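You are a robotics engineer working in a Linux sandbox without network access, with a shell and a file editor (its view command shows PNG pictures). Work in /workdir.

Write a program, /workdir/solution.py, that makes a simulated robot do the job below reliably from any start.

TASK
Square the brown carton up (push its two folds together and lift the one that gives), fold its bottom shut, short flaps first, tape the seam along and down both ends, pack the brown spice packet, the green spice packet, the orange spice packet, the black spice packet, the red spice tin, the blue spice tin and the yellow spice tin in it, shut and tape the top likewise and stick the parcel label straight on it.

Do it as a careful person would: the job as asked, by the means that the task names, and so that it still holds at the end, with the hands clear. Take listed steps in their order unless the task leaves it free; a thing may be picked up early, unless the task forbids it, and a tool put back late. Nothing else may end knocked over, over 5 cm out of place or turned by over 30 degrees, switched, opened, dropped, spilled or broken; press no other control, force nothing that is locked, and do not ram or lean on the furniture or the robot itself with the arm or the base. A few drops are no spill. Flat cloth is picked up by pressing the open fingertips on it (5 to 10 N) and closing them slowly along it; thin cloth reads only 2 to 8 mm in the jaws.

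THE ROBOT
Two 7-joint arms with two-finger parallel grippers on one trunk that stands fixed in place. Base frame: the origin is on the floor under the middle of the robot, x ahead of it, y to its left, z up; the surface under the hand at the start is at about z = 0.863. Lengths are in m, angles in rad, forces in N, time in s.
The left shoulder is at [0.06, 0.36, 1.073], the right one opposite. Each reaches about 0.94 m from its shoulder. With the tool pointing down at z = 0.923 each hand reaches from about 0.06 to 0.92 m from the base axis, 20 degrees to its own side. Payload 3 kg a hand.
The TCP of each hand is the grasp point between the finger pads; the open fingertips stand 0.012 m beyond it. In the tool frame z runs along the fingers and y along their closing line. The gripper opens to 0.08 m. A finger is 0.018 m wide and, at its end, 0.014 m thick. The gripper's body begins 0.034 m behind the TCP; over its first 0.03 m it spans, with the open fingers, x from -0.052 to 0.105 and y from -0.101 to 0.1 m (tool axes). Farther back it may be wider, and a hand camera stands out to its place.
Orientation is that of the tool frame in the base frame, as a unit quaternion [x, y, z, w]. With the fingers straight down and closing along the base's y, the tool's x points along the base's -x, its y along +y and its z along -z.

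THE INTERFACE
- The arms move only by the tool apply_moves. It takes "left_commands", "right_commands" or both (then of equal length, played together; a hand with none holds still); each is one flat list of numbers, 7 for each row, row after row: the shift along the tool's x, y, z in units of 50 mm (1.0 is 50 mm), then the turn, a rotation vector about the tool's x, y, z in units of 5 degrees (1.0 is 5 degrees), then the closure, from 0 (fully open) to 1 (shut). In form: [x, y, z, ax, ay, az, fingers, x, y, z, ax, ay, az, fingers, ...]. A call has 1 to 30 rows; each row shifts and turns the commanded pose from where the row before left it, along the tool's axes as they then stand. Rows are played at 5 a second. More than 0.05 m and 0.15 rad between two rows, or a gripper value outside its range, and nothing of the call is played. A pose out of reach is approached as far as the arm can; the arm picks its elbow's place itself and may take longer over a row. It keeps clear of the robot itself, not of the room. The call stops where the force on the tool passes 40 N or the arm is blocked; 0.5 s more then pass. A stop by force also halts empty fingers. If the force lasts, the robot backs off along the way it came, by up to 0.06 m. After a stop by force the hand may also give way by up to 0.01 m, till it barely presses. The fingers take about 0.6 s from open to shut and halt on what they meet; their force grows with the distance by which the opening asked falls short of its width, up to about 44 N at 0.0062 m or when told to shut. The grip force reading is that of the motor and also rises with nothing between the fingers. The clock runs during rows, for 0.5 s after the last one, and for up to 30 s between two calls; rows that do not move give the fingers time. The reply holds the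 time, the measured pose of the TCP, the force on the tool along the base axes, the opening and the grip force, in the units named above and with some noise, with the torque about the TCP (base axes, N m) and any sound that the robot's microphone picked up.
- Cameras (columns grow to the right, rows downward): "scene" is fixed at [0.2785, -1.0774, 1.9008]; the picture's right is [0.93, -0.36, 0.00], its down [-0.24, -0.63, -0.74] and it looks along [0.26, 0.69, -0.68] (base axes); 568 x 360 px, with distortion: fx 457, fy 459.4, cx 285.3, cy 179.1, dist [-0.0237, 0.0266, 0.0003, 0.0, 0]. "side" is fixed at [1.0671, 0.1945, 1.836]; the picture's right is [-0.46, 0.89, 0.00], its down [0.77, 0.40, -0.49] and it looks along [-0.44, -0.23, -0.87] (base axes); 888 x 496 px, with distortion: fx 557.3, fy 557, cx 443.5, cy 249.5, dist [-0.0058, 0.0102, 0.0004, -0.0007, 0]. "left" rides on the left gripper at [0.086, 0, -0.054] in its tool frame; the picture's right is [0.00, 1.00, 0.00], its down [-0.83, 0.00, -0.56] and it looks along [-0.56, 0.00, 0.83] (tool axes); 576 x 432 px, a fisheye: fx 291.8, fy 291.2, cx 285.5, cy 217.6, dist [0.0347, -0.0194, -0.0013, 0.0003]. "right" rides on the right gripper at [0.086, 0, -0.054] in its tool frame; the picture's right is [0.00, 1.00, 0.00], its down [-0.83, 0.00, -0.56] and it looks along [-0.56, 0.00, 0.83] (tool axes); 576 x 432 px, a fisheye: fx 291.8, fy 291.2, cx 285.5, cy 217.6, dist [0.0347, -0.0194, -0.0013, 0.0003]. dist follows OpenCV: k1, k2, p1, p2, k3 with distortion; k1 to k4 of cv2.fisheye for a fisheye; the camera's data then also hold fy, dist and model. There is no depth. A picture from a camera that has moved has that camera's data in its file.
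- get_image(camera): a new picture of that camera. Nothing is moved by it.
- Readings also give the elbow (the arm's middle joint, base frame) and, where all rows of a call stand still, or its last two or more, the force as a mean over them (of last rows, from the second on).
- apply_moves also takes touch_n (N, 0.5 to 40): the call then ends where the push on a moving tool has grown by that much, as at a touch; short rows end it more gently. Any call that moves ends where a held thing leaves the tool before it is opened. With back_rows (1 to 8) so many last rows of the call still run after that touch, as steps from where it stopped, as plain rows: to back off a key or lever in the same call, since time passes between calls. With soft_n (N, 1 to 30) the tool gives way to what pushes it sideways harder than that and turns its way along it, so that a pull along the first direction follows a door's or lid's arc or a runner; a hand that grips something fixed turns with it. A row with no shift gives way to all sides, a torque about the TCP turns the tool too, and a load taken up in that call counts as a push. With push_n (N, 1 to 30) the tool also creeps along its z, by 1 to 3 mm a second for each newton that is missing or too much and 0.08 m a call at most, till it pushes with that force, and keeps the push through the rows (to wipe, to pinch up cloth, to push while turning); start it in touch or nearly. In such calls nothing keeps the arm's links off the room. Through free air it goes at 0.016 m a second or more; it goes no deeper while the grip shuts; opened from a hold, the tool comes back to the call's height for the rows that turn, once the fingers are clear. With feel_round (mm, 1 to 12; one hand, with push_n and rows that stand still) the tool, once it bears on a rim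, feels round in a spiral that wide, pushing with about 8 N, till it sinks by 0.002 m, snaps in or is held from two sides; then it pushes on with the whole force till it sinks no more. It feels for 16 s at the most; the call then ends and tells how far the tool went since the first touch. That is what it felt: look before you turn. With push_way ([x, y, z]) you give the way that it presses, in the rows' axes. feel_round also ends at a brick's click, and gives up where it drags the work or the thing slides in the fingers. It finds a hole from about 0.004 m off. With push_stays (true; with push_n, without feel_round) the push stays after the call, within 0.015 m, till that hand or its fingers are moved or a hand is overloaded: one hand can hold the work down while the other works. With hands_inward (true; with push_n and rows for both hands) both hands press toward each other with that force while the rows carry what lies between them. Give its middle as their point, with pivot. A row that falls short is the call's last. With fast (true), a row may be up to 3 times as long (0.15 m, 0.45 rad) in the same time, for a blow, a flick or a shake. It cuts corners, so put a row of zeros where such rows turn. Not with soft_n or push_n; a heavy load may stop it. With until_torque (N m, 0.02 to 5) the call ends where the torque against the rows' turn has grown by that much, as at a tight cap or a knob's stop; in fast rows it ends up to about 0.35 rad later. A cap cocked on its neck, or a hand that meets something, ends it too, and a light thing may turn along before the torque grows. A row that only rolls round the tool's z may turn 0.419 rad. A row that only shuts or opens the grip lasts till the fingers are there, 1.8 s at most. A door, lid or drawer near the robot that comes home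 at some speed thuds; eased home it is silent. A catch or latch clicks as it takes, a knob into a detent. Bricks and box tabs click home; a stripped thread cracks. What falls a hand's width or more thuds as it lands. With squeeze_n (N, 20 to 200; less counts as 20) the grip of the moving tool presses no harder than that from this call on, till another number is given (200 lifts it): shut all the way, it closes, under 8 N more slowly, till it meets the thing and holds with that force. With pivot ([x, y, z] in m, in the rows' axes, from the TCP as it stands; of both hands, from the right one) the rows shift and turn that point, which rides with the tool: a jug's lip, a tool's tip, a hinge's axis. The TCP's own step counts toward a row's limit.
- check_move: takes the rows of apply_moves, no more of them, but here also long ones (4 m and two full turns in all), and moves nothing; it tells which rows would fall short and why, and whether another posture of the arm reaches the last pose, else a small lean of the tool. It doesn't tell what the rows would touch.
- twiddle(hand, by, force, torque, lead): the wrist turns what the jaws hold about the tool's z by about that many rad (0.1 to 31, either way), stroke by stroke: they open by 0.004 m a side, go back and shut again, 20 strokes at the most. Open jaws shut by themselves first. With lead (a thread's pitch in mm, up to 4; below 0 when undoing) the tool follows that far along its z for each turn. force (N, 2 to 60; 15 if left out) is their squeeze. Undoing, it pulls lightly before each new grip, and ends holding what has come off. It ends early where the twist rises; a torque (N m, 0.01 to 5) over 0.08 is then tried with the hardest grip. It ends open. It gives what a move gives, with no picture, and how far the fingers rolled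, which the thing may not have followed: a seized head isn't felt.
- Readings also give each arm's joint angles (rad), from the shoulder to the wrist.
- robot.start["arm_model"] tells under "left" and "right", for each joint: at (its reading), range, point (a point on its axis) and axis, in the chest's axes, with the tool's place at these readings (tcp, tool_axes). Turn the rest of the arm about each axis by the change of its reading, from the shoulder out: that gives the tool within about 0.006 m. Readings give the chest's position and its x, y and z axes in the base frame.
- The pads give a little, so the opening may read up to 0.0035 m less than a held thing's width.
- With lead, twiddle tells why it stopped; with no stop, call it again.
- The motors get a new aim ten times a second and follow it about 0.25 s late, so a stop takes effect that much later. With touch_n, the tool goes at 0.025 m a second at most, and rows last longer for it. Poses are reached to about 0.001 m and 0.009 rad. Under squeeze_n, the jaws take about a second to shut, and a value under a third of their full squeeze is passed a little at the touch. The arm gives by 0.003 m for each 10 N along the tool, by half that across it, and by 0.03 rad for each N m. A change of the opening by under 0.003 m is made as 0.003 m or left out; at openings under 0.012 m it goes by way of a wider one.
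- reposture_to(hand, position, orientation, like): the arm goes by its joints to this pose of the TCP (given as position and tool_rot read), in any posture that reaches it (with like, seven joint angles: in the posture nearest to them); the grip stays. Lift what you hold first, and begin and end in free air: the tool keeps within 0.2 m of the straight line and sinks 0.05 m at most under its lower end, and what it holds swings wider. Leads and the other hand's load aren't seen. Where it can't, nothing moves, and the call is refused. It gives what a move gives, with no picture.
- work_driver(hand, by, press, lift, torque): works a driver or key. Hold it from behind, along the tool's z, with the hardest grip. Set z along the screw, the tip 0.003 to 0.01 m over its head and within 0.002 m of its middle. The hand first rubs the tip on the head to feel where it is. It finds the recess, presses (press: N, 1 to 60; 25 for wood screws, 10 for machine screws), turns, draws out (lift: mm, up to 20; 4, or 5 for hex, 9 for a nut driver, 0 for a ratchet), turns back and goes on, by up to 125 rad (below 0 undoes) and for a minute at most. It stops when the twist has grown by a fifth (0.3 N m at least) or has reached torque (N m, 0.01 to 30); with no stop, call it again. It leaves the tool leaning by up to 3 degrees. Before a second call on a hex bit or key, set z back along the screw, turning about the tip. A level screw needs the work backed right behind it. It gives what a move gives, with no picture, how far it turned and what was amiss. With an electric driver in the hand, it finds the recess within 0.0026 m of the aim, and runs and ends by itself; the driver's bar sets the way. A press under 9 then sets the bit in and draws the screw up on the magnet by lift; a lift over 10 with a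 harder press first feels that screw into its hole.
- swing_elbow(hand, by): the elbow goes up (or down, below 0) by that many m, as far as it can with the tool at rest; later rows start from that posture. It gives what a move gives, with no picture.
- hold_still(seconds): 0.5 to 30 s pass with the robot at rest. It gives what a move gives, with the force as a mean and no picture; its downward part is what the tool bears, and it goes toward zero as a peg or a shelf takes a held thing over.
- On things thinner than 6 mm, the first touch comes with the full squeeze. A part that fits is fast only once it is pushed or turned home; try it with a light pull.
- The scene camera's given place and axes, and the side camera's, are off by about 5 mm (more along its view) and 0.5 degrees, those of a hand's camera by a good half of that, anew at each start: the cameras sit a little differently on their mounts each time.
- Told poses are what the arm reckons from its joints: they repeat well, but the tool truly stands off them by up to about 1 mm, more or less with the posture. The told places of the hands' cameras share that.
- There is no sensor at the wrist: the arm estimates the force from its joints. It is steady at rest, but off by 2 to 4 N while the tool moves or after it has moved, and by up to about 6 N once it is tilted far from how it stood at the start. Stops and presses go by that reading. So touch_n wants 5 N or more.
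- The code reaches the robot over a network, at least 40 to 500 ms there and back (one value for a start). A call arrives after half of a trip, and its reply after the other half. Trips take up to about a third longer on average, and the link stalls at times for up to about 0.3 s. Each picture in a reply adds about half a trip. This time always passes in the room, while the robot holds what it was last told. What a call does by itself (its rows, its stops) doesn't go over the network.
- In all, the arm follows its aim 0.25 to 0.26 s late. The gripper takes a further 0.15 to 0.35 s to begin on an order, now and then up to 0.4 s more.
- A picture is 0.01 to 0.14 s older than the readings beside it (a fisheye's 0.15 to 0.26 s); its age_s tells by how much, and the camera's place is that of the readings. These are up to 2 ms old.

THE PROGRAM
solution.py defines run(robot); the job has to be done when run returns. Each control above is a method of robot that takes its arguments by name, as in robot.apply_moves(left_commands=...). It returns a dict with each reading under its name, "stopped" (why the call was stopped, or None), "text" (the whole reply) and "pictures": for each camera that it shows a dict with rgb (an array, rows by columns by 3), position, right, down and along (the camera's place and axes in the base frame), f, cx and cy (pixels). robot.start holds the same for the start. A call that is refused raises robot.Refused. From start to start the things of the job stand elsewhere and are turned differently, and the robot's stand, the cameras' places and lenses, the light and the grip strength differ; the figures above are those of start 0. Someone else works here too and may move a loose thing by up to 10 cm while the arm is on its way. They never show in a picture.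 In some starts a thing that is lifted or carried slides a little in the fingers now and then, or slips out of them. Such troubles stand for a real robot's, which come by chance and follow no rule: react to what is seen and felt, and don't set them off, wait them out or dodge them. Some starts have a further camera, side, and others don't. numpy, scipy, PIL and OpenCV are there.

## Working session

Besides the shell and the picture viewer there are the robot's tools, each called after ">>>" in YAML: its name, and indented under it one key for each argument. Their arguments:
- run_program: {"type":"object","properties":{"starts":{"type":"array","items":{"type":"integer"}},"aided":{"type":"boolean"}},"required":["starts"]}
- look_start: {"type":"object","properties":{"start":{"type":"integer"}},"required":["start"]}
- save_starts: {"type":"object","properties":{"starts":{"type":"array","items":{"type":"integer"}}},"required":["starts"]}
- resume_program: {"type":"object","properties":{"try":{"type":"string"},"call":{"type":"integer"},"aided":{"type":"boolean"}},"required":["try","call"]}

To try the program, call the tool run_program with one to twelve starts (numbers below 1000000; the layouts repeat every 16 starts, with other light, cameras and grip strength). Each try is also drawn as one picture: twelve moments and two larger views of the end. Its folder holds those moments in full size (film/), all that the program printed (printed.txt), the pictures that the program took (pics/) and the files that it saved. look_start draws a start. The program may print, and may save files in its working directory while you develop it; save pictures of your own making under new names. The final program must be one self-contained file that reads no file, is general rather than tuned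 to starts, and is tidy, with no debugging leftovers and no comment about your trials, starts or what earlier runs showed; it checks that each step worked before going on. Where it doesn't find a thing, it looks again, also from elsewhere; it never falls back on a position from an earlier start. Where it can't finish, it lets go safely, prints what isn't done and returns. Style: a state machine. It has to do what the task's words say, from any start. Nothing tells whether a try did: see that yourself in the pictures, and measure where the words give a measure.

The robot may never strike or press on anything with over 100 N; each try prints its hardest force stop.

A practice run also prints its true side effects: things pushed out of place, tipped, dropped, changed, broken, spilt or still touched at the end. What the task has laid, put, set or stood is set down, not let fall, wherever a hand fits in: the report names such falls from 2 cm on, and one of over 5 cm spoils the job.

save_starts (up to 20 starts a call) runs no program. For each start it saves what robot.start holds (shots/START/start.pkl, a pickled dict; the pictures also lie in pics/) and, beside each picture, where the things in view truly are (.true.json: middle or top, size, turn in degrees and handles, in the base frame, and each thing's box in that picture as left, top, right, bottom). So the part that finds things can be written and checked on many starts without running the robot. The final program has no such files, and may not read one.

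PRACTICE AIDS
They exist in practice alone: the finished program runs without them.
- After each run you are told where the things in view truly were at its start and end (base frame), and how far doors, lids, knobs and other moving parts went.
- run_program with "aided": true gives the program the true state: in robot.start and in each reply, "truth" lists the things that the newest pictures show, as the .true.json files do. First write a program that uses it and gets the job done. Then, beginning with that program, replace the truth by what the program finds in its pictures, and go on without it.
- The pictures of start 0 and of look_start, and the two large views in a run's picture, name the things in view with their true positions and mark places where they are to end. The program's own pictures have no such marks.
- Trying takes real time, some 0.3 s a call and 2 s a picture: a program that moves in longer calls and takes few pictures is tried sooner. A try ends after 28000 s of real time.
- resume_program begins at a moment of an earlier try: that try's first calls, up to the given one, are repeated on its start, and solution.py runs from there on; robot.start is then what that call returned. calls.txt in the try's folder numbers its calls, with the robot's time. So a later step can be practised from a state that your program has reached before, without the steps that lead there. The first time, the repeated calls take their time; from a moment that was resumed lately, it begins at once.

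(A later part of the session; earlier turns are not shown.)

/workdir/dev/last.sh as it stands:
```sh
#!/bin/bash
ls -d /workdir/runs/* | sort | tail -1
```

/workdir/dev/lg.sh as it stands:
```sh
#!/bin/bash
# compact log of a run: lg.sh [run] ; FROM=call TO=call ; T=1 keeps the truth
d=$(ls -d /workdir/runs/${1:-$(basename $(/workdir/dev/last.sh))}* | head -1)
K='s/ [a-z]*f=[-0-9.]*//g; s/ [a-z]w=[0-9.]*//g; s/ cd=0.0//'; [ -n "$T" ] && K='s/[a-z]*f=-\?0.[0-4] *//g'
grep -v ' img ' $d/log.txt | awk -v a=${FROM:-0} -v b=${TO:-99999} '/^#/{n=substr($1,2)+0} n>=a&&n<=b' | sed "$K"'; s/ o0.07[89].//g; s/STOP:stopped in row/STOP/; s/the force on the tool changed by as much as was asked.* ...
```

>>> resume_program:
  try: "072_start24"
  call: 111
  aided: true

```text
start 24: the program ran to its end; ended at 623 s after 131 calls; force stops 0; side effects: none; picture: runs/076_start24/film.png
truly, at the start (base frame, m): brown carton middle [0.622, -0.019, 0.865], turned -53.0 degrees; spice packet middle [0.685, 0.235, 0.882], turned 6.0 degrees; brown carton inside top [0.586, -0.046, 0.951], turned -53.0 degrees; spice packet middle [0.69, 0.411, 0.882], turned -150.0 degrees; spice packet middle [0.789, 0.151, 0.882], turned -61.0 degrees; spice packet middle [0.727, 0.323, 0.882], turned 95.0 degrees; spice tin middle [0.596, 0.255, 0.882], turned -120.0 degrees; spice tin middle [0.511, 0.193, 0.882], turned -50.0 degrees; spice tin middle [0.554, 0.352, 0.882], turned 173.0 degrees; parcel label middle [0.694, -0.57, 0.938], turned -87.0 degrees; brown carton back bottom flap middle [0.648, -0.211, 0.875], turned to 0.0 degrees (shut 90.0, open 0.0); brown carton right bottom flap middle [0.672, -0.237, 0.868], turned to -0.0 degrees (shut 90.0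, open 0.0); brown carton back wall middle [0.724, -0.155, 0.875], turned to 178.0 degrees (shut 90.0, open 0.0); brown carton front bottom flap middle [0.547, -0.075, 0.865], turned to 0.0 degrees (shut 90.0, open 0.0); red tape gun middle [0.667, -0.405, 0.892], turned 6.0 degrees; brown carton left bottom flap middle [0.529, -0.045, 0.872], turned to 0.0 degrees (shut 90.0, open 0.0)
truly, at the end (base frame, m): brown carton middle [0.463, 0.069, 0.999], turned -47.0 degrees; spice packet middle [0.47, 0.289, 0.882], turned 45.0 degrees; brown carton inside top [0.526, 0.129, 1.044], turned -47.0 degrees; spice packet middle [0.69, 0.411, 0.882], turned -150.0 degrees; spice packet middle [0.789, 0.151, 0.882], turned -61.0 degrees; spice packet middle [0.727, 0.323, 0.882], turned 95.0 degrees; spice tin middle [0.596, 0.255, 0.882], turned -120.0 degrees; spice tin middle [0.386, 0.199, 0.882], turned -22.0 degrees; spice tin middle [0.554, 0.352, 0.882], turned 173.0 degrees; parcel label middle [0.693, -0.57, 0.938], turned -87.0 degrees; brown carton right bottom flap middle [0.58, 0.072, 1.046], turned to 90.0 degrees (shut 90.0, open 0.0); brown carton left bottom flap middle [0.472, 0.186, 1.046], turned to 90.0 degrees (shut 90.0, open 0.0); brown carton right wall middle [0.61, 0.041, 0.999], turned to 89.9 degrees (shut 90.0, open 0.0); brown carton left wall middle [0.442, 0.217, 0.999], turned to 89.9 degrees (shut 90.0, open 0.0); brown carton front bottom flap middle [0.495, 0.099, 1.05], turned to 90.3 degrees (shut 90.0, open 0.0); brown carton back bottom flap middle [0.558, 0.159, 1.05], turned to 90.3 degrees (shut 90.0, open 0.0)
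truly, parts that move: brown carton back bottom flap turns from 90 (shut) to 0 (open) degrees: 0 at the start, -0.7 to 90.3 on the way, 90.3 at the end; brown carton right bottom flap turns from 90 (shut) to 0 (open) degrees: -0 at the start, -1.8 to 119.3 on the way, 90 at the end; brown carton back wall turns from 90 (shut) to 0 (open) degrees: 178 at the start, 48.5 to 178 on the way, 90.1 at the end; brown carton front bottom flap turns from 90 (shut) to 0 (open) degrees: 0 at the start, 0 to 90.3 on the way, 90.3 at the end; brown carton left bottom flap turns from 90 (shut) to 0 (open) degrees: 0 at the start, -1.1 to 118.8 on the way, 90 at the end; brown carton left top flap turns from 90 (shut) to 0 (open) degrees: 0 at the start, 0 to 0 on the way, -0 at the end; brown carton front top flap turns from 90 (shut) to 0 (open) degrees: 0 at the start, 0 to 1 on the way, 0.1 at the end; brown carton left wall turns from 90 (shut) to 0 (open) degrees: 2 at the start, 2 to 131.5 on the way, 89.9 at the end
tape: the held thing has slipped out
```

```bash
cd /workdir; dev/lg.sh 076_start24 | cut -c1-200 | tail -50; cat dev/a_motion.py
```

```text
#191  t492 R(0.4511,-0.2012,1.2491) F(-0.8,5.8,-6.7) o0.0220 C(0.533,-0.068,0.999) y-3 t90  
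#192  t495 R(0.4841,-0.2860,1.2162) F(-0.7,3.8,-0.9) o0.0000 C(0.463,0.069,0.999) y-47 t90 STOP 10 (right hand): the held thing left the tool; the commanded pose is now the measured one heard: thud
!! tape: the held thing has slipped out
#194  t497 L(0.5200,0.2244,1.2038) F(0.6,-0.9,-1.0) C(0.463,0.069,0.999) y-47 t90  
#195  t500 R(0.4727,-0.3066,1.2484) F(0.8,3.7,-3.5) o0.0148 C(0.463,0.069,0.999) y-47 t90  
#196  t500 L(0.5201,0.2240,1.2037) F(0.8,-0.7,-0.5) C(0.463,0.069,0.999) y-47 t90  
#197  t501 R(0.4727,-0.3065,1.2483) F(0.8,3.8,-3.4) o0.0148 C(0.463,0.069,0.999) y-47 t90  
== tape (bottom, try 2) @197
#198  t505 L(0.5302,0.2102,1.3123) F(0.3,0.1,-0.7) R(0.5300,-0.2097,1.3116) F(-0.3,0.7,-0.7) o0.0802 C(0.463,0.069,0.999) y-47 t90  
-- carton (0.526,0.129,132.958,-0.275) key 50 err(-1,1,-0.0)
#201  t510 R(0.4663,-0.2800,1.2527) F(1.0,1.3,0.2) o0.0802 C(0.463,0.069,0.999) y-47 t90  
#203  t513 R(0.6619,-0.4003,1.2305) F(-0.3,0.8,-0.5) o0.0802 C(0.463,0.069,0.999) y-47 t90  
.. found gun upside down(0.408,-0.216,133.044) 
#205  t521 R(0.3843,-0.1907,0.9879) F(1.1,1.7,0.3) o0.0502 C(0.463,0.069,0.999) y-47 t90  
#206  t523 R(0.3849,-0.1907,0.9431) F(1.2,0.6,-0.2) o0.0502 C(0.463,0.069,0.999) y-47 t90  
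#207  t524 R(0.3830,-0.1904,0.9427) F(1.9,1.0,0.2) o0.0502 C(0.463,0.069,0.999) y-47 t90  
#208  t526 R(0.3839,-0.1903,0.9033) F(2.0,1.0,0.6) o0.0502 C(0.463,0.069,0.999) y-47 t90  
#209  t529 R(0.3839,-0.1903,0.9034) F(2.3,1.2,0.5) o0.0220 C(0.463,0.069,0.999) y-47 t90  
#210  t535 R(0.5344,-0.3332,0.9034) F(1.6,-1.5,2.2) o0.0220 C(0.463,0.069,0.999) y-47 t90  
#211  t538 R(0.5447,-0.2995,0.9035) F(2.0,-1.3,2.7) o0.0220 C(0.463,0.069,0.999) y-47 t90  
#212  t542 R(0.5442,-0.3009,1.1034) F(0.7,1.5,-1.2) o0.0498 C(0.463,0.069,0.999) y-47 t90  
#213  t548 R(0.4663,-0.2809,1.2527) F(0.6,1.1,-1.4) C(0.463,0.069,0.999) y-47 t90  
#215  t550 R(0.6612,-0.4014,1.2296) F(0.9,0.9,-0.5) C(0.463,0.069,0.999) y-47 t90  
.. found gun upside down(0.581,-0.303,180.202) 
#217  t558 R(0.6282,-0.3033,0.9255) F(0.9,0.4,0.2) o0.0505 C(0.463,0.069,0.999) y-47 t90  
#218  t559 R(0.6282,-0.3032,0.9256) F(1.2,0.8,0.3) o0.0505 C(0.463,0.069,0.999) y-47 t90  
#219  t561 R(0.6279,-0.3033,0.8850) F(0.2,0.9,0.7) o0.0505 C(0.463,0.069,0.999) y-47 t90  
#220  t564 R(0.6279,-0.3036,0.8852) F(0.6,0.4,0.9) o0.0220 C(0.463,0.069,0.999) y-47 t90  
#221  t569 R(0.6287,-0.3033,1.1948) F(1.3,1.4,-5.6) o0.0220 C(0.463,0.069,0.999) y-47 t90  
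#222  t571 R(0.6535,-0.2990,1.1928) F(-0.3,0.7,-4.8) o0.0220 C(0.463,0.069,0.999) y-47 t90  
#223  t578 R(0.4458,-0.2997,1.0545) F(-2.1,0.0,1.5) o0.0220 C(0.463,0.069,0.999) y-47 t90  
#224  t582 R(0.3534,-0.3009,0.8946) F(1.5,0.6,0.4) o0.0220 C(0.463,0.069,0.999) y-47 t90  
#225  t585 R(0.3526,-0.3005,1.1141) F(1.4,0.2,-1.7) o0.0502 C(0.463,0.069,0.999) y-47 t90  
#226  t587 R(0.4669,-0.2800,1.2536) F(-0.1,1.6,-1.3) o0.0802 C(0.463,0.069,0.999) y-47 t90  
#228  t590 R(0.6624,-0.3991,1.2309) F(0.7,0.4,-0.6) o0.0802 C(0.463,0.069,0.999) y-47 t90  
.. found gun(0.413,-0.300,-0.017) 
#230  t598 R(0.4681,-0.2999,0.9510) F(0.7,0.2,-0.3) o0.0502 C(0.463,0.069,0.999) y-47 t90  
#231  t599 R(0.4677,-0.2998,0.9499) F(0.8,0.4,0.0) o0.0502 C(0.463,0.069,0.999) y-47 t90  
#232  t601 R(0.4677,-0.3001,0.9098) F(0.9,0.8,0.4) o0.0502 C(0.463,0.069,0.999) y-47 t90  
#233  t603 R(0.4676,-0.3002,0.9097) F(1.4,1.0,-0.3) o0.0217 C(0.463,0.069,0.999) y-47 t90  
#234  t609 R(0.6287,-0.4143,0.9096) F(-0.7,1.5,0.4) o0.0217 C(0.463,0.069,0.999) y-47 t90  
#235  t612 R(0.6289,-0.4141,1.1105) F(0.4,1.2,-0.5) o0.0498 C(0.463,0.069,0.999) y-47 t90  
#236  t615 R(0.4662,-0.2802,1.2532) F(0.6,0.5,0.4) C(0.463,0.069,0.999) y-47 t90  
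#238  t618 R(0.6621,-0.3994,1.2309) F(0.6,1.8,-0.9) C(0.463,0.069,0.999) y-47 t90  
.. found gun(0.573,-0.419,5.877) 
#240  t623 L(0.4979,0.3322,1.1879) F(1.5,-0.8,1.5) R(0.5529,-0.0731,1.1872) F(0.0,1.7,-0.9) C(0.463,0.069,0.999) y-47 t90  
-- carton (0.527,0.129,133.334,-0.159) key 90 err(-0,1,0.3)
-- tape 14 15 28 24 25 23 24 26 27 28 28 28 28 28 28 30
== flip (bottom, try 0) @242
== end @242
import collections
import contextlib
import functools
import itertools
import math
import numpy as np
import cv2
from scipy.optimize import least_squares, minimize
from scipy.spatial.transform import Rotation

X, Y, Z = np.eye(3)
HANDS = ("left", "right")
SIDE = {"left": 1, "right": -1}
TABLE = 0.863


def sind(a):
    return math.sin(math.radians(a))


def cosd(a):
    return math.cos(math.radians(a))


def unit(v):
    v = np.asarray(v, float)
    return v / np.linalg.norm(v)


def turn(axis, deg):
    return Rotation.from_rotvec(unit(axis) * math.radians(deg)).as_matrix()


def tool(along, camera):
    """Tool axes with the fingers pointing along `along` and the camera on the side `camera`."""
    z = unit(along)
    x = unit(np.asarray(camera, float) - z * np.dot(camera, z))
    return np.column_stack([x, np.cross(z, x), z])


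def down(yaw=0.0, pitch=0.0):
    return turn(Z, yaw) @ turn(Y, -pitch) @ tool(-Z, -X)


SHOULDER = {"left": np.array([0.06, 0.36, 1.073]), "right": np.array([0.06, -0.36, 1.073])}


def wrap(deg, middle=0.0, period=360.0):
    return (deg - middle + period / 2) % period - period / 2 + middle


def heading(v):
    return math.degrees(math.atan2(v[1], v[0]))


def easy_yaw(hand, p):
    """The yaw at which the last joint stands in the middle of its range."""
    return heading(p - SHOULDER[hand]) + (-45 if hand == "left" else 45)


def split(hand, p, R):
    """A pose as seven numbers that can be blended without passing the wrist's limit: place, tilt and yaw."""
    axis = np.cross(-Z, R[:, 2])
    tilt = axis / max(np.linalg.norm(axis), 1e-9) * math.acos(np.clip(-R[2, 2], -1, 1))
    camera = Rotation.from_rotvec(-tilt).apply(R[:, 0])
    return np.array([*p, *tilt, wrap(heading(-camera), easy_yaw(hand, p))])


def join(v):
    return np.array(v[:3]), Rotation.from_rotvec(v[3:6]).as_matrix() @ down(v[6])


def duration(a, b, speed, spin):
    """Seconds from one pose to another. Near the table the hand sinks slowly enough to stop in time."""
    sinking = (a[0][2] - b[0][2]) / 0.08 if b[0][2] < TABLE + 0.25 else 0
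    return max(np.linalg.norm(b[0] - a[0]) / speed, Rotation.from_matrix(a[1].T @ b[1]).magnitude() / spin, sinking)


class Trouble(Exception):
    """A step did not go as planned."""


class Slipped(Trouble):
    """The jaws have lost what they held."""


class Arms:
    """Plays paths on one or both hands and keeps track of what they were last told.

    A path is a list of steps (position, axes, opening); what is None or left out stays as it is."""

    def __init__(self, robot):
        self.robot, self.last = robot, robot.start
        self.told_opening = {h: min(self.opening(h), 0.08) for h in HANDS}
        self.aim = {h: self.pose(h) for h in HANDS}
        self.heard = ""

    def pose(self, hand):
        return np.array(self.last[hand + "_position"], float), Rotation.from_quat(self.last[hand + "_tool_rot"]).as_matrix()

    def force(self, hand):
        return np.array(self.last[hand + "_ft_force"], float)

    def opening(self, hand):
        return self.last[hand + "_opening"]

    def filled(self, hand, path):
        steps = [(*self.aim[hand], self.told_opening[hand])]
        for step in path:
            steps.append(tuple(old if new is None else new for old, new in itertools.zip_longest(steps[-1], step)))
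        return [(np.asarray(p, float), R, opening) for p, R, opening in steps]

    def move(self, speed=0.15, spin=0.65, **options):
        """Plays the paths given as left= and right=. Tells whether a touch that was asked for ended them."""
        paths = {h: self.filled(h, options.pop(h)) for h in HANDS if h in options}
        rows = {h: [] for h in paths}
        for legs in zip(*(zip(path, path[1:]) for path in paths.values())):
            n = max(1, math.ceil(5 * max(duration(a, b, speed, spin) for a, b in legs) - 1e-6))
            for h, ((p, R, _), (q, Q, opening)) in zip(paths, legs):
                step = Rotation.from_matrix(R.T @ Q).as_rotvec() / n
                for _ in range(n):
                    rows[h].append([*(R.T @ (q - p) / n / 0.05), *np.degrees(step) / 5, np.clip(1 - opening / 0.08, 0, 1)])
                    R = R @ Rotation.from_rotvec(step).as_matrix()
        for i in range(0, len(rows[next(iter(rows))]), 30):
            self.last = self.robot.apply_moves(**{h + "_commands": np.ravel(rows[h][i:i + 30]).tolist() for h in rows}, **options)
            self.heard += " ".join(line for line in self.last["text"].splitlines() if "heard" in line)
            if self.last["stopped"]:
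                break
        stopped = self.last["stopped"]
        short = "push_n" not in options and any(np.linalg.norm(self.pose(h)[0] - path[-1][0]) > 0.02 for h, path in paths.items())
        for h, path in paths.items():
            self.aim[h] = self.pose(h) if stopped or short or "push_n" in options else path[-1][:2]
            self.told_opening[h] = path[-1][2]
        if stopped and "as much as was asked" in stopped:
            return True
        if stopped and "left the tool" in stopped:
            raise Slipped("the held thing has slipped out")
        if stopped or short:
            raise Trouble(stopped or "a pose was out of reach")
        return False

    def wait(self, seconds):
        self.last = self.robot.hold_still(seconds=seconds)

    def sweep(self, poses, keys, speed=0.15, spin=0.65, **options):
        """Moves through `keys`; `poses` turns the numbers of a key, or any blend of two, into a step for each hand."""
        keys = np.array(keys, float).reshape(len(keys), -1)
        steps = [poses(*keys[0])]
        for a, b in zip(keys, keys[1:]):
            fine = [poses(*key) for key in np.linspace(a, b, 9)]
            seconds = 8 * max(duration(u[h], v[h], speed, spin) for u, v in zip(fine, fine[1:]) for h in u)
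            steps += [poses(*key) for key in np.linspace(a, b, max(1, math.ceil(seconds * 5.05)) + 1)[1:]]
        return self.move(speed, spin, **{h: [step[h] for step in steps] for h in steps[0]}, **options)

    def travel(self, speed=0.22, spin=0.72, **paths):
        """Like move, for free air: turns each hand the way round that its wrist allows, and lets it settle."""
        keys = np.hstack([[[*split(h, p, R), opening] for p, R, opening in self.filled(h, [*path, (), ()])] for h, path in paths.items()])
        self.sweep(lambda *v: {h: (*join(v[8 * i:8 * i + 7]), v[8 * i + 7]) for i, h in enumerate(paths)}, keys, speed, spin)

    def press(self, hand, way, newtons, rows=8):
        """Pushes along `way` and keeps that push until the hand is next moved."""
        self.move(**{hand: [()] * rows}, push_n=newtons, push_way=(self.aim[hand][1].T @ unit(way)).tolist(), push_stays=True)

    def raise_elbow(self, hand):
        """An elbow that has sagged inward would be in the other arm's way."""
        p, R = self.pose(hand)
        inward = SIDE[hand] * unit(np.cross(p - 0.21 * R[:, 2] - SHOULDER[hand], Z))
        if (self.last[hand + "_elbow"] - SHOULDER[hand]) @ inward > 0.05:
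            self.last = self.robot.swing_elbow(hand=hand, by=0.15)

    def unwind(self, hand):
        """High over the table: sets the elbow back on top where the joints of the upper arm have wound up."""
        (p, R), joints = self.aim[hand], self.last[hand + "_joint angles"]
        if abs(joints[2]) > 0.4 and p[2] > TABLE + 0.27:
            like = [math.radians(heading(p - 0.21 * R[:, 2] - SHOULDER[hand])), -0.3, 0, 2, 0, 1.3, joints[6]]
            with contextlib.suppress(self.robot.Refused):
                self.last = self.robot.reposture_to(hand=hand, position=p.tolist(), orientation=Rotation.from_matrix(R).as_quat().tolist(), like=like)
                self.aim[hand] = self.pose(hand)

    def trim(self, *hands):
        """In free air: takes out whatever lies between where the hands were told to be and where they are."""
        goals = {h: [self.aim[h]] * 2 for h in hands}
        self.aim.update({h: self.pose(h) for h in hands})
        self.move(**goals)

    def shut(self, *hands, newtons=200):
        self.move(**{h: [(None, None, 0.0)] * 5 for h in hands}, squeeze_n=newtons)
```

View /workdir/runs/076_start24/film.png

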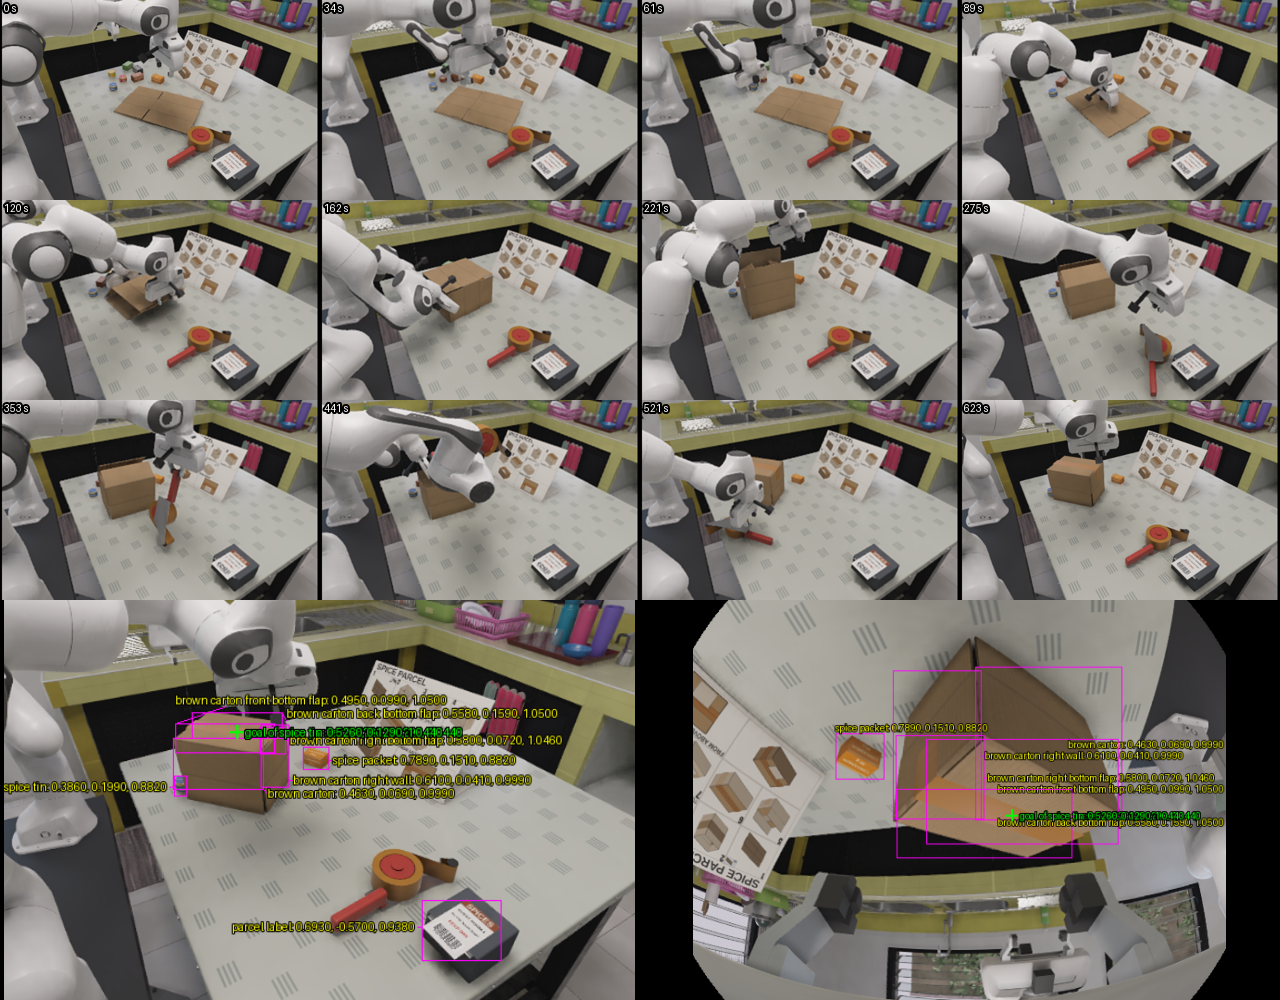

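```bash
cd /workdir; dev/lg.sh 076_start24 | cut -c1-130 | head -60 | grep -v '^#' ; cat dev/c_room.py; sed -n 222,232p dev/d_job.py
```

```text
== tape (bottom, try 1) @112
-- carton (0.538,0.022,176.560,-0.251) key 50 err(0,2,-0.4)
.. found gun upside down(0.565,-0.528,57.852) 
.. found gun upside down(0.398,-0.297,1.098) 
.. found gun(0.412,-0.299,-0.453) 
.. found gun(0.572,-0.419,6.068) 
-- carton (0.538,0.021,176.531,-0.530) key 50 err(1,1,-0.5)
.. gun moved (0,1,-0) score 0.86
.. gun moved (-1,1,0) score 0.83


# ---------------------------------------------------------------- room to move

# The bulk of a thing: upright boxes with rounded corners, as (x0, x1, y0, y1, top, radius) in its own axes.
BULK = {
    **{name: [(-0.035, 0.035, -0.022, 0.022, 0.038, 0)] for name in ITEMS[:4]},
    **{name: [(-0.024, 0.024, -0.024, 0.024, 0.039, 0.024)] for name in TINS},
    "gun": [(-0.067, 0.09, -0.012, 0.012, 0.044, 0), (0.0785, 0.1845, -0.026, 0.08, 0.055, 0.053), (0.16, 0.25, -0.046, 0.004, 0.056, 0.012)],
    "feeder": [(-0.028, 0.08, -0.059, 0.059, 0.076, 0), (-0.057, 0.057, -0.038, 0.038, 0.076, 0)],
    "leaflet": [(h / 2 - 0.02, 0.19, -0.21, 0.21, h, 0) for h in np.linspace(0.038, 0.266, 7)],
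    "flat": [(-0.206, 0.206, -0.1355, 0.1355, 0.01, 0)],
    "open": [(-0.127, 0.127, -0.092, 0.092, 0.192, 0)],
}


def distance(points, bulk, pose):
    """From each point to a thing of that bulk and pose; below zero inside it. Poses may be given as arrays."""
    c, s = np.cos(np.radians(pose[2])), np.sin(np.radians(pose[2]))
    dx, dy = points[..., 0] - pose[0], points[..., 1] - pose[1]
    x, y, least = c * dx + s * dy, c * dy - s * dx, np.inf
    for x0, x1, y0, y1, top, radius in bulk:
        u, v = abs(x - (x0 + x1) / 2) - (x1 - x0) / 2 + radius, abs(y - (y0 + y1) / 2) - (y1 - y0) / 2 + radius
        beside = np.hypot(np.maximum(u, 0), np.maximum(v, 0)) + np.minimum(np.maximum(u, v), 0) - radius
        least = np.minimum(least, np.maximum(beside, points[..., 2] - TABLE - top))
    return least


def lattice(x0, x1, y0, y1, z0, z1, step=0.018):
    sides = [np.linspace(a, b, math.ceil((b - a) / step) + 1) for a, b in ((x0, x1), (y0, y1), (z0, z1))]
    return np.array(list(itertools.product(*sides)))


@functools.cache
def outline(name):
    points = np.vstack([lattice(*part[:4], 0, 0, 0.006) for part in BULK[name]])
    return points[abs(distance(points, BULK[name], (0, 0, 0))) < 0.003]


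def rim(name, pose):
    """Points round the foot of a thing."""
    return placed(outline(name), pose)


PALM = np.vstack([lattice(-0.013, 0.013, -0.1, 0.1, -0.034, -0.034), lattice(-0.021, 0.021, -0.1, 0.1, -0.105, -0.06),
                  lattice(-0.052, -0.052, -0.016, 0.016, -0.085, -0.041), lattice(0.075, 0.105, -0.015, 0.015, -0.085, -0.047),
                  *(drum(0, 0, 0.047, z, z - 0.025) for z in (-0.105, -0.155))])


def hand_points(hand, p, R, opening):
    """Points on a hand and on the wrist's housing, which stands out toward the shoulder."""
    fingers = [(x, k * (opening / 2 + y), z) for x in (-0.009, 0.009) for k in (-1, 1) for y, z in ((0, 0.012), (0.014, 0.012), (0.019, -0.012), (0.026, -0.03))]
    back = R.T @ (SHOULDER[hand] - p)
    housing = placed(lattice(0.05, 0.13, -0.13, 0.13, -0.16, -0.16, 0.03), (0, 0, heading(back))) - TABLE * Z
    return p + np.vstack([fingers, PALM, housing]) @ R.T


def in_reach(hand, p, R):
    wrist = p - 0.21 * R[:, 2] - SHOULDER[hand]
    along = wrist @ R[:, 2]
    turned = split(hand, p, R)[6] - easy_yaw(hand, p)
    return math.hypot(np.linalg.norm(wrist - along * R[:, 2]) - 0.088, along) < 0.708 and abs(turned) < 153


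def reachable(hand, p, R):
    """This position, drawn toward the shoulder as far as it takes to reach it."""
    way = unit((SHOULDER[hand] - p) * [1, 1, 0])
    return next((p + back * way for back in np.arange(0, 0.3, 0.01) if in_reach(hand, p + back * way, R)), p)


# Where the arms do each part of the work with ease, as the carton's pose.
STAND_AT, SHUT_AT, PACK_AT = (0.5, 0.0, 90.0), (0.538, 0.02, 176.0), (0.52, -0.05, 143.0)
TURNING = [(-0.158, 0.158, -0.158, 0.158, 1, 0.158)]
SQUARING = [(-0.212, 0.212, -0.142, 0.142, 1, 0), (-0.24, 0.24, -0.046, 0.046, 1, 0)]
FIXED = ("gun", "feeder", "leaflet")
GRASP_HEIGHT, LANE_OFFSET = 0.026, 0.012
GUN_GRIP, GUN_TOOL, ROLLER = np.array([0.067, 0.0, 0.025]), down(0, 13), np.array([0.2355, -0.032, 0.029])


def gun_in_the_open(yaw):
    """The tape gun's pose in the middle of the free space between the carton and the label's feeder."""
    return np.array([0.49 - 0.09 * cosd(yaw), -0.3 - 0.09 * sind(yaw), yaw])


class Room:
    """Where things stand on the table, and where that leaves space to work."""

    def __init__(self):
        self.at, self.form, self.edges = {}, {}, (0.25, 0.5)

    def items(self):
        return [name for name in ITEMS if name in self.at]

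    def region(self, name):
        """The cells of the table in which a thing can be."""
        (near, left), x, y = self.edges, AREA[..., 0], AREA[..., 1]
        if name not in ITEMS:
            return (x > (0.6 if name == "leaflet" else near + 0.06)) & (y < (-0.2 if name == "feeder" else left))
        free = [distance(AREA, BULK[other], self.at[other]) > 0.01 for other in (*FIXED, "open") if other in self.at]
        return np.all([x > near + 0.04, y < left - 0.015, y > -0.3, *free], axis=0)

    def clearance(self, points, **changes):
        """How near some points come to any thing; `changes` gives other poses for things, or None to leave them out."""
        return min(distance(points, BULK[name], pose).min() for name, pose in {**self.at, **changes}.items() if pose is not None)

    def space_for(self, p, R, opening, **changes):
        """The left hand's clearance as it comes along its fingers to this pose; below zero where it can't get there."""
        if not (in_reach("left", p, R) and in_reach("left", p - 0.08 * R[:, 2], R)):
            return -1.0
        points = np.vstack([hand_points("left", p - back * R[:, 2], R, opening) for back in (0, 0.03)])
        return min(self.clearance(points, **changes), 2 * (points[:, 2].min() - TABLE))

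    def grasp(self, name, pose, for_packing, **changes):
        """The left hand's best pose and opening for taking an item, or None."""
        tin, best = name in TINS, (-np.inf, None)
        if for_packing:
            ways = itertools.product(range(0, 360, 15 if tin else 180), (0,), (0,), (0 if tin else LANE_OFFSET,))
        else:
            ways = itertools.product(range(0, 360, 15) if tin else (0, 25, 90, 155, 180, 205, 270, 335),
                                     (0, 10, -10, 20, -20, 30, -30, 40, -40), (0, 10, -10), (0,) if tin else (0, 0.02, -0.02))
        for twist, pitch, roll, offset in ways:
            R, askew = down(pose[2] + twist, pitch) @ turn(X, roll), 0 if tin else abs(wrap(twist, 0, 180))
            opening = 0.066 if tin else 0.08 if askew else 0.062
            p = placed((0, 0, GRASP_HEIGHT), pose) - offset * turn(Z, pose[2] + twist) @ X
            effort = abs(pitch) / 3000 + abs(roll) / 1000 + abs(offset) / 4 + (0.012 if askew else 0)
            effort += abs(wrap(pose[2] + twist - easy_yaw("left", p))) / 50000
            if 0.016 - effort > best[0] and not (askew and offset):
                space = self.space_for(p, R, opening, **{name: None, **changes})
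                if space > 0.004 and min(space, 0.016) - effort > best[0]:
                    best = min(space, 0.016) - effort, (p, R, opening)
        return best[1]

    def first_to_shift(self, name):
        """The item itself, unless a neighbour is all that keeps the hand from it."""
        others = [other for other in self.items() if other != name]
        if self.grasp(name, self.at[name], False):
            return name
        grasp = self.grasp(name, self.at[name], False, **dict.fromkeys(others))
        if grasp is None:
            return name
        return min(others, key=lambda other: distance(hand_points("left", *grasp), BULK[other], self.at[other]).min())

    def dragging(self, name):
        """For an item that can't be grasped: a pose with the shut fingertips on its top, and a shift after which it can be."""
        pose, tips, best = self.at[name], block(-0.009, 0.009, -0.014, 0.014, 0.012, 0.012), (0.004, None)
        for yaw, pitch, roll in itertools.product(range(0, 360, 20), range(-60, 61, 20), range(-40, 41, 20)):
            R = down(yaw, pitch) @ turn(X, roll)
            corners = tips @ R.T
            p = placed((0, 0, 0.039), pose) - corners[corners[:, 2] < corners[:, 2].min() + 0.001].mean(0)
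            best = max(best, (min(self.space_for(p, R, 0, **{name: None}), 0.02) - abs(roll) / 1e4 - abs(pitch) / 2e4, (p, R)), key=lambda b: b[0])
        for length, way in itertools.product((0.09, 0.05), heading([0.55, 0.3] - pose[:2]) + np.array([0, 25, -25, 50, -50, 75, -75])):
            steps = np.linspace(0.3, 1, 4)[:, None] * length * (turn(Z, way) @ X)
            if best[1] and all(self.clearance(rim(name, pose + step), **{name: None}) > 0.003 and self.space_for(best[1][0] + step, best[1][1], 0, **{name: None}) > 0.002
                               for step in steps) and self.grasp(name, pose + steps[-1], False):
                return *best[1], steps[-1]
        return None

    @staticmethod
    def leeway(points, path):
        """How far some points keep from the flat carton on this path, and from the work that follows."""
        turning = min(distance(points, TURNING, at).min() for at in (STAND_AT, SHUT_AT, PACK_AT))
        if path is None:
            return turning
        return min(turning, distance(points, SQUARING, path[-1]).min(), distance(points[:, None], BULK["flat"], path.T).min() - 0.008)

    def parking(self, name, grasp, path):
        """A pose out of the way at which an item so grasped can be set down and later taken up, and the hand's pose for it."""
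        (near, left), old, spots = self.edges, self.at[name], []
        for x, y, yaw in itertools.product(np.arange(near + 0.08, 0.73, 0.02), np.arange(left - 0.05, 0.1, -0.02), (0,) if name in TINS else (0, 45, 90, 135)):
            points = rim(name, (x, y, yaw))
            space = min(self.clearance(points, **{name: None, "flat": None}), self.leeway(points, path) + 0.02)
            if space > 0.015 and self.leeway(points, path) > 0.008 and math.dist((x, y), old[:2]) > 0.04:
                spots.append((min(space, 0.045) - 0.02 * math.dist((x, y), old[:2]), (x, y, yaw)))
        for _, (x, y, yaw) in sorted(spots, reverse=True):
            if self.grasp(name, (x, y, yaw), True, open=self.at.get("open", PACK_AT), flat=None):
                for twist in sorted(wrap(yaw - old[2] + np.arange(0, 360, 30 if name in TINS else 180)), key=abs):
                    p, R = turn(Z, twist) @ (grasp[0] - [*old[:2], 0]) + [x, y, 0], turn(Z, twist) @ grasp[1]
                    if self.space_for(p, R, grasp[2], **{name: None}) > 0.008:
                        return np.array([x, y, yaw]), p, R
        return None

    def can_take_gun(self, pose):
        hands = [hand_points("right", placed(GUN_GRIP + ahead * X, pose), turn(Z, pose[2]) @ GUN_TOOL, 0.05) for ahead in (-0.015, 0.005)]
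        return self.clearance(np.vstack(hands), gun=None, open=None) > 0.004

    def gun_stand(self, home):
        """The pose nearest to the tape gun's own at which the right hand has room to take it."""
        shifts = sorted(itertools.product(np.arange(-0.1, 0.05, 0.01), np.arange(-0.1, 0.1, 0.01), (0,)), key=np.linalg.norm)
        return next((pose for pose in home + shifts if all(self.can_take_gun(pose + 0.008 * k * Y) for k in (-1, 1))
                     and self.clearance(rim("gun", pose), gun=None) > 0.005 and self.leeway(rim("gun", pose), None) > 0), home)

    def gun_slide(self, goal):
        """The right hand's poses for sliding the tape gun there by its handle. Wide turns are made in the open."""
        start = self.at["gun"]
        yaws = np.linspace(start[2], wrap(goal[2], start[2]), 8)
        turning = [gun_in_the_open(yaw) for yaw in yaws] if np.ptp(yaws) > 25 else []
        poses, best = [start, *turning, (*goal[:2], yaws[-1])], (-np.inf, None)
        for x, twist in itertools.product((0.055, 0.035, 0, -0.04) if self.form["gun"] == "gun" else (0.035, 0, -0.04), (0, 180)):
            steps = [(placed((x, 0, 0.047 if self.form["gun"] == "gun" else 0.04), pose), down(pose[2] + twist)) for pose in poses]
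            space = min(self.clearance(hand_points("right", *step, 0.05), gun=None) for step in steps)
            reach = np.cumprod([in_reach("right", *step) for step in steps])
            best = max(best, (min(space, 0.004) + 0.01 * reach.mean() + reach[0] + x / 100, steps[:max(reach.sum(), 1)]), key=lambda b: b[0])
        return best[1]

    def squaring_room(self, pose):
        """The least space between the fixed things and the carton or the right hand while it is squared there."""
        e = turn(Z, pose[2]) @ X
        hands = [hand_points("right", placed((x, 0, 0.015), pose), turn(np.cross(Z, e), -6) @ tool(-Z, e), 0.05) for x in (0.205, 0.226)]
        return min(distance(np.vstack([*hands, rim("flat", pose)]), BULK[name], self.at[name]).min() for name in FIXED)

    def ready(self, pose):
        """Whether the flat carton can be squared where it lies."""
        return 0.575 < pose[0] < 0.64 and -0.12 < pose[1] < 0.1 and -109 < pose[2] < -78 and self.squaring_room(pose) > 0.006

    def slide_path(self):
        """The flat carton's way to a pose at which it can be squared, clear of the fixed things and of most items."""
        start, t = self.at["flat"], np.linspace(0, 1, 15)[:, None]
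        if self.ready(start):
            return start[None]
        fixed = np.vstack([rim(name, self.at[name]) for name in FIXED])[::2, None]
        rims = [rim(name, self.at[name])[::2] for name in self.items()]
        wanted = np.minimum(distance(fixed, BULK["flat"], start).min() - 0.002 + 0.08 * t[:, 0], 0.018)
        best = (np.inf, None)
        for goal in itertools.product((0.59, 0.61, 0.625), np.arange(-0.1, 0.09, 0.02), (-103, -94, -85)):
            if self.squaring_room(goal) > 0.016:
                lost = [self.leeway(r, np.array([goal])) < 0.008 for r in rims]
                for bow in itertools.product((0, -0.03, 0.03, -0.06), (0, 0.03, -0.03, 0.06), (0,)):
                    path = start + (goal - start) * np.hstack([t, t, t * t * (3 - 2 * t)]) + np.sin(np.pi * t) ** 0.7 * bow
                    cost = 3 * np.linalg.norm(np.diff(path * [1, 1, 0.002], axis=0), axis=1).sum() + abs(goal[1])
                    if cost + sum(lost) < best[0] and (distance(fixed, BULK["flat"], path.T).min(0) >= wanted).all():
                        cost += sum(gone or self.leeway(r, path) < 0.008 for r, gone in zip(rims, lost))
                        best = min(best, (cost, path), key=lambda b: b[0])
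        return best[1]

    # ------------------------------------------------------------ handling items

    def above(self, p, R, height):
        return reachable("left", np.array([*p[:2], TABLE + height]), R), R

    def pick(self, name, for_packing):
        """Takes an item up with the left hand, and returns the grasp."""
        arms, room = self.arms, self.room
        p, R, opening = room.grasp(name, room.at[name], for_packing)
        arms.travel(left=[(*self.above(p - 0.1 * R[:, 2], R, 0.25), opening), (p - 0.08 * R[:, 2],)])
```

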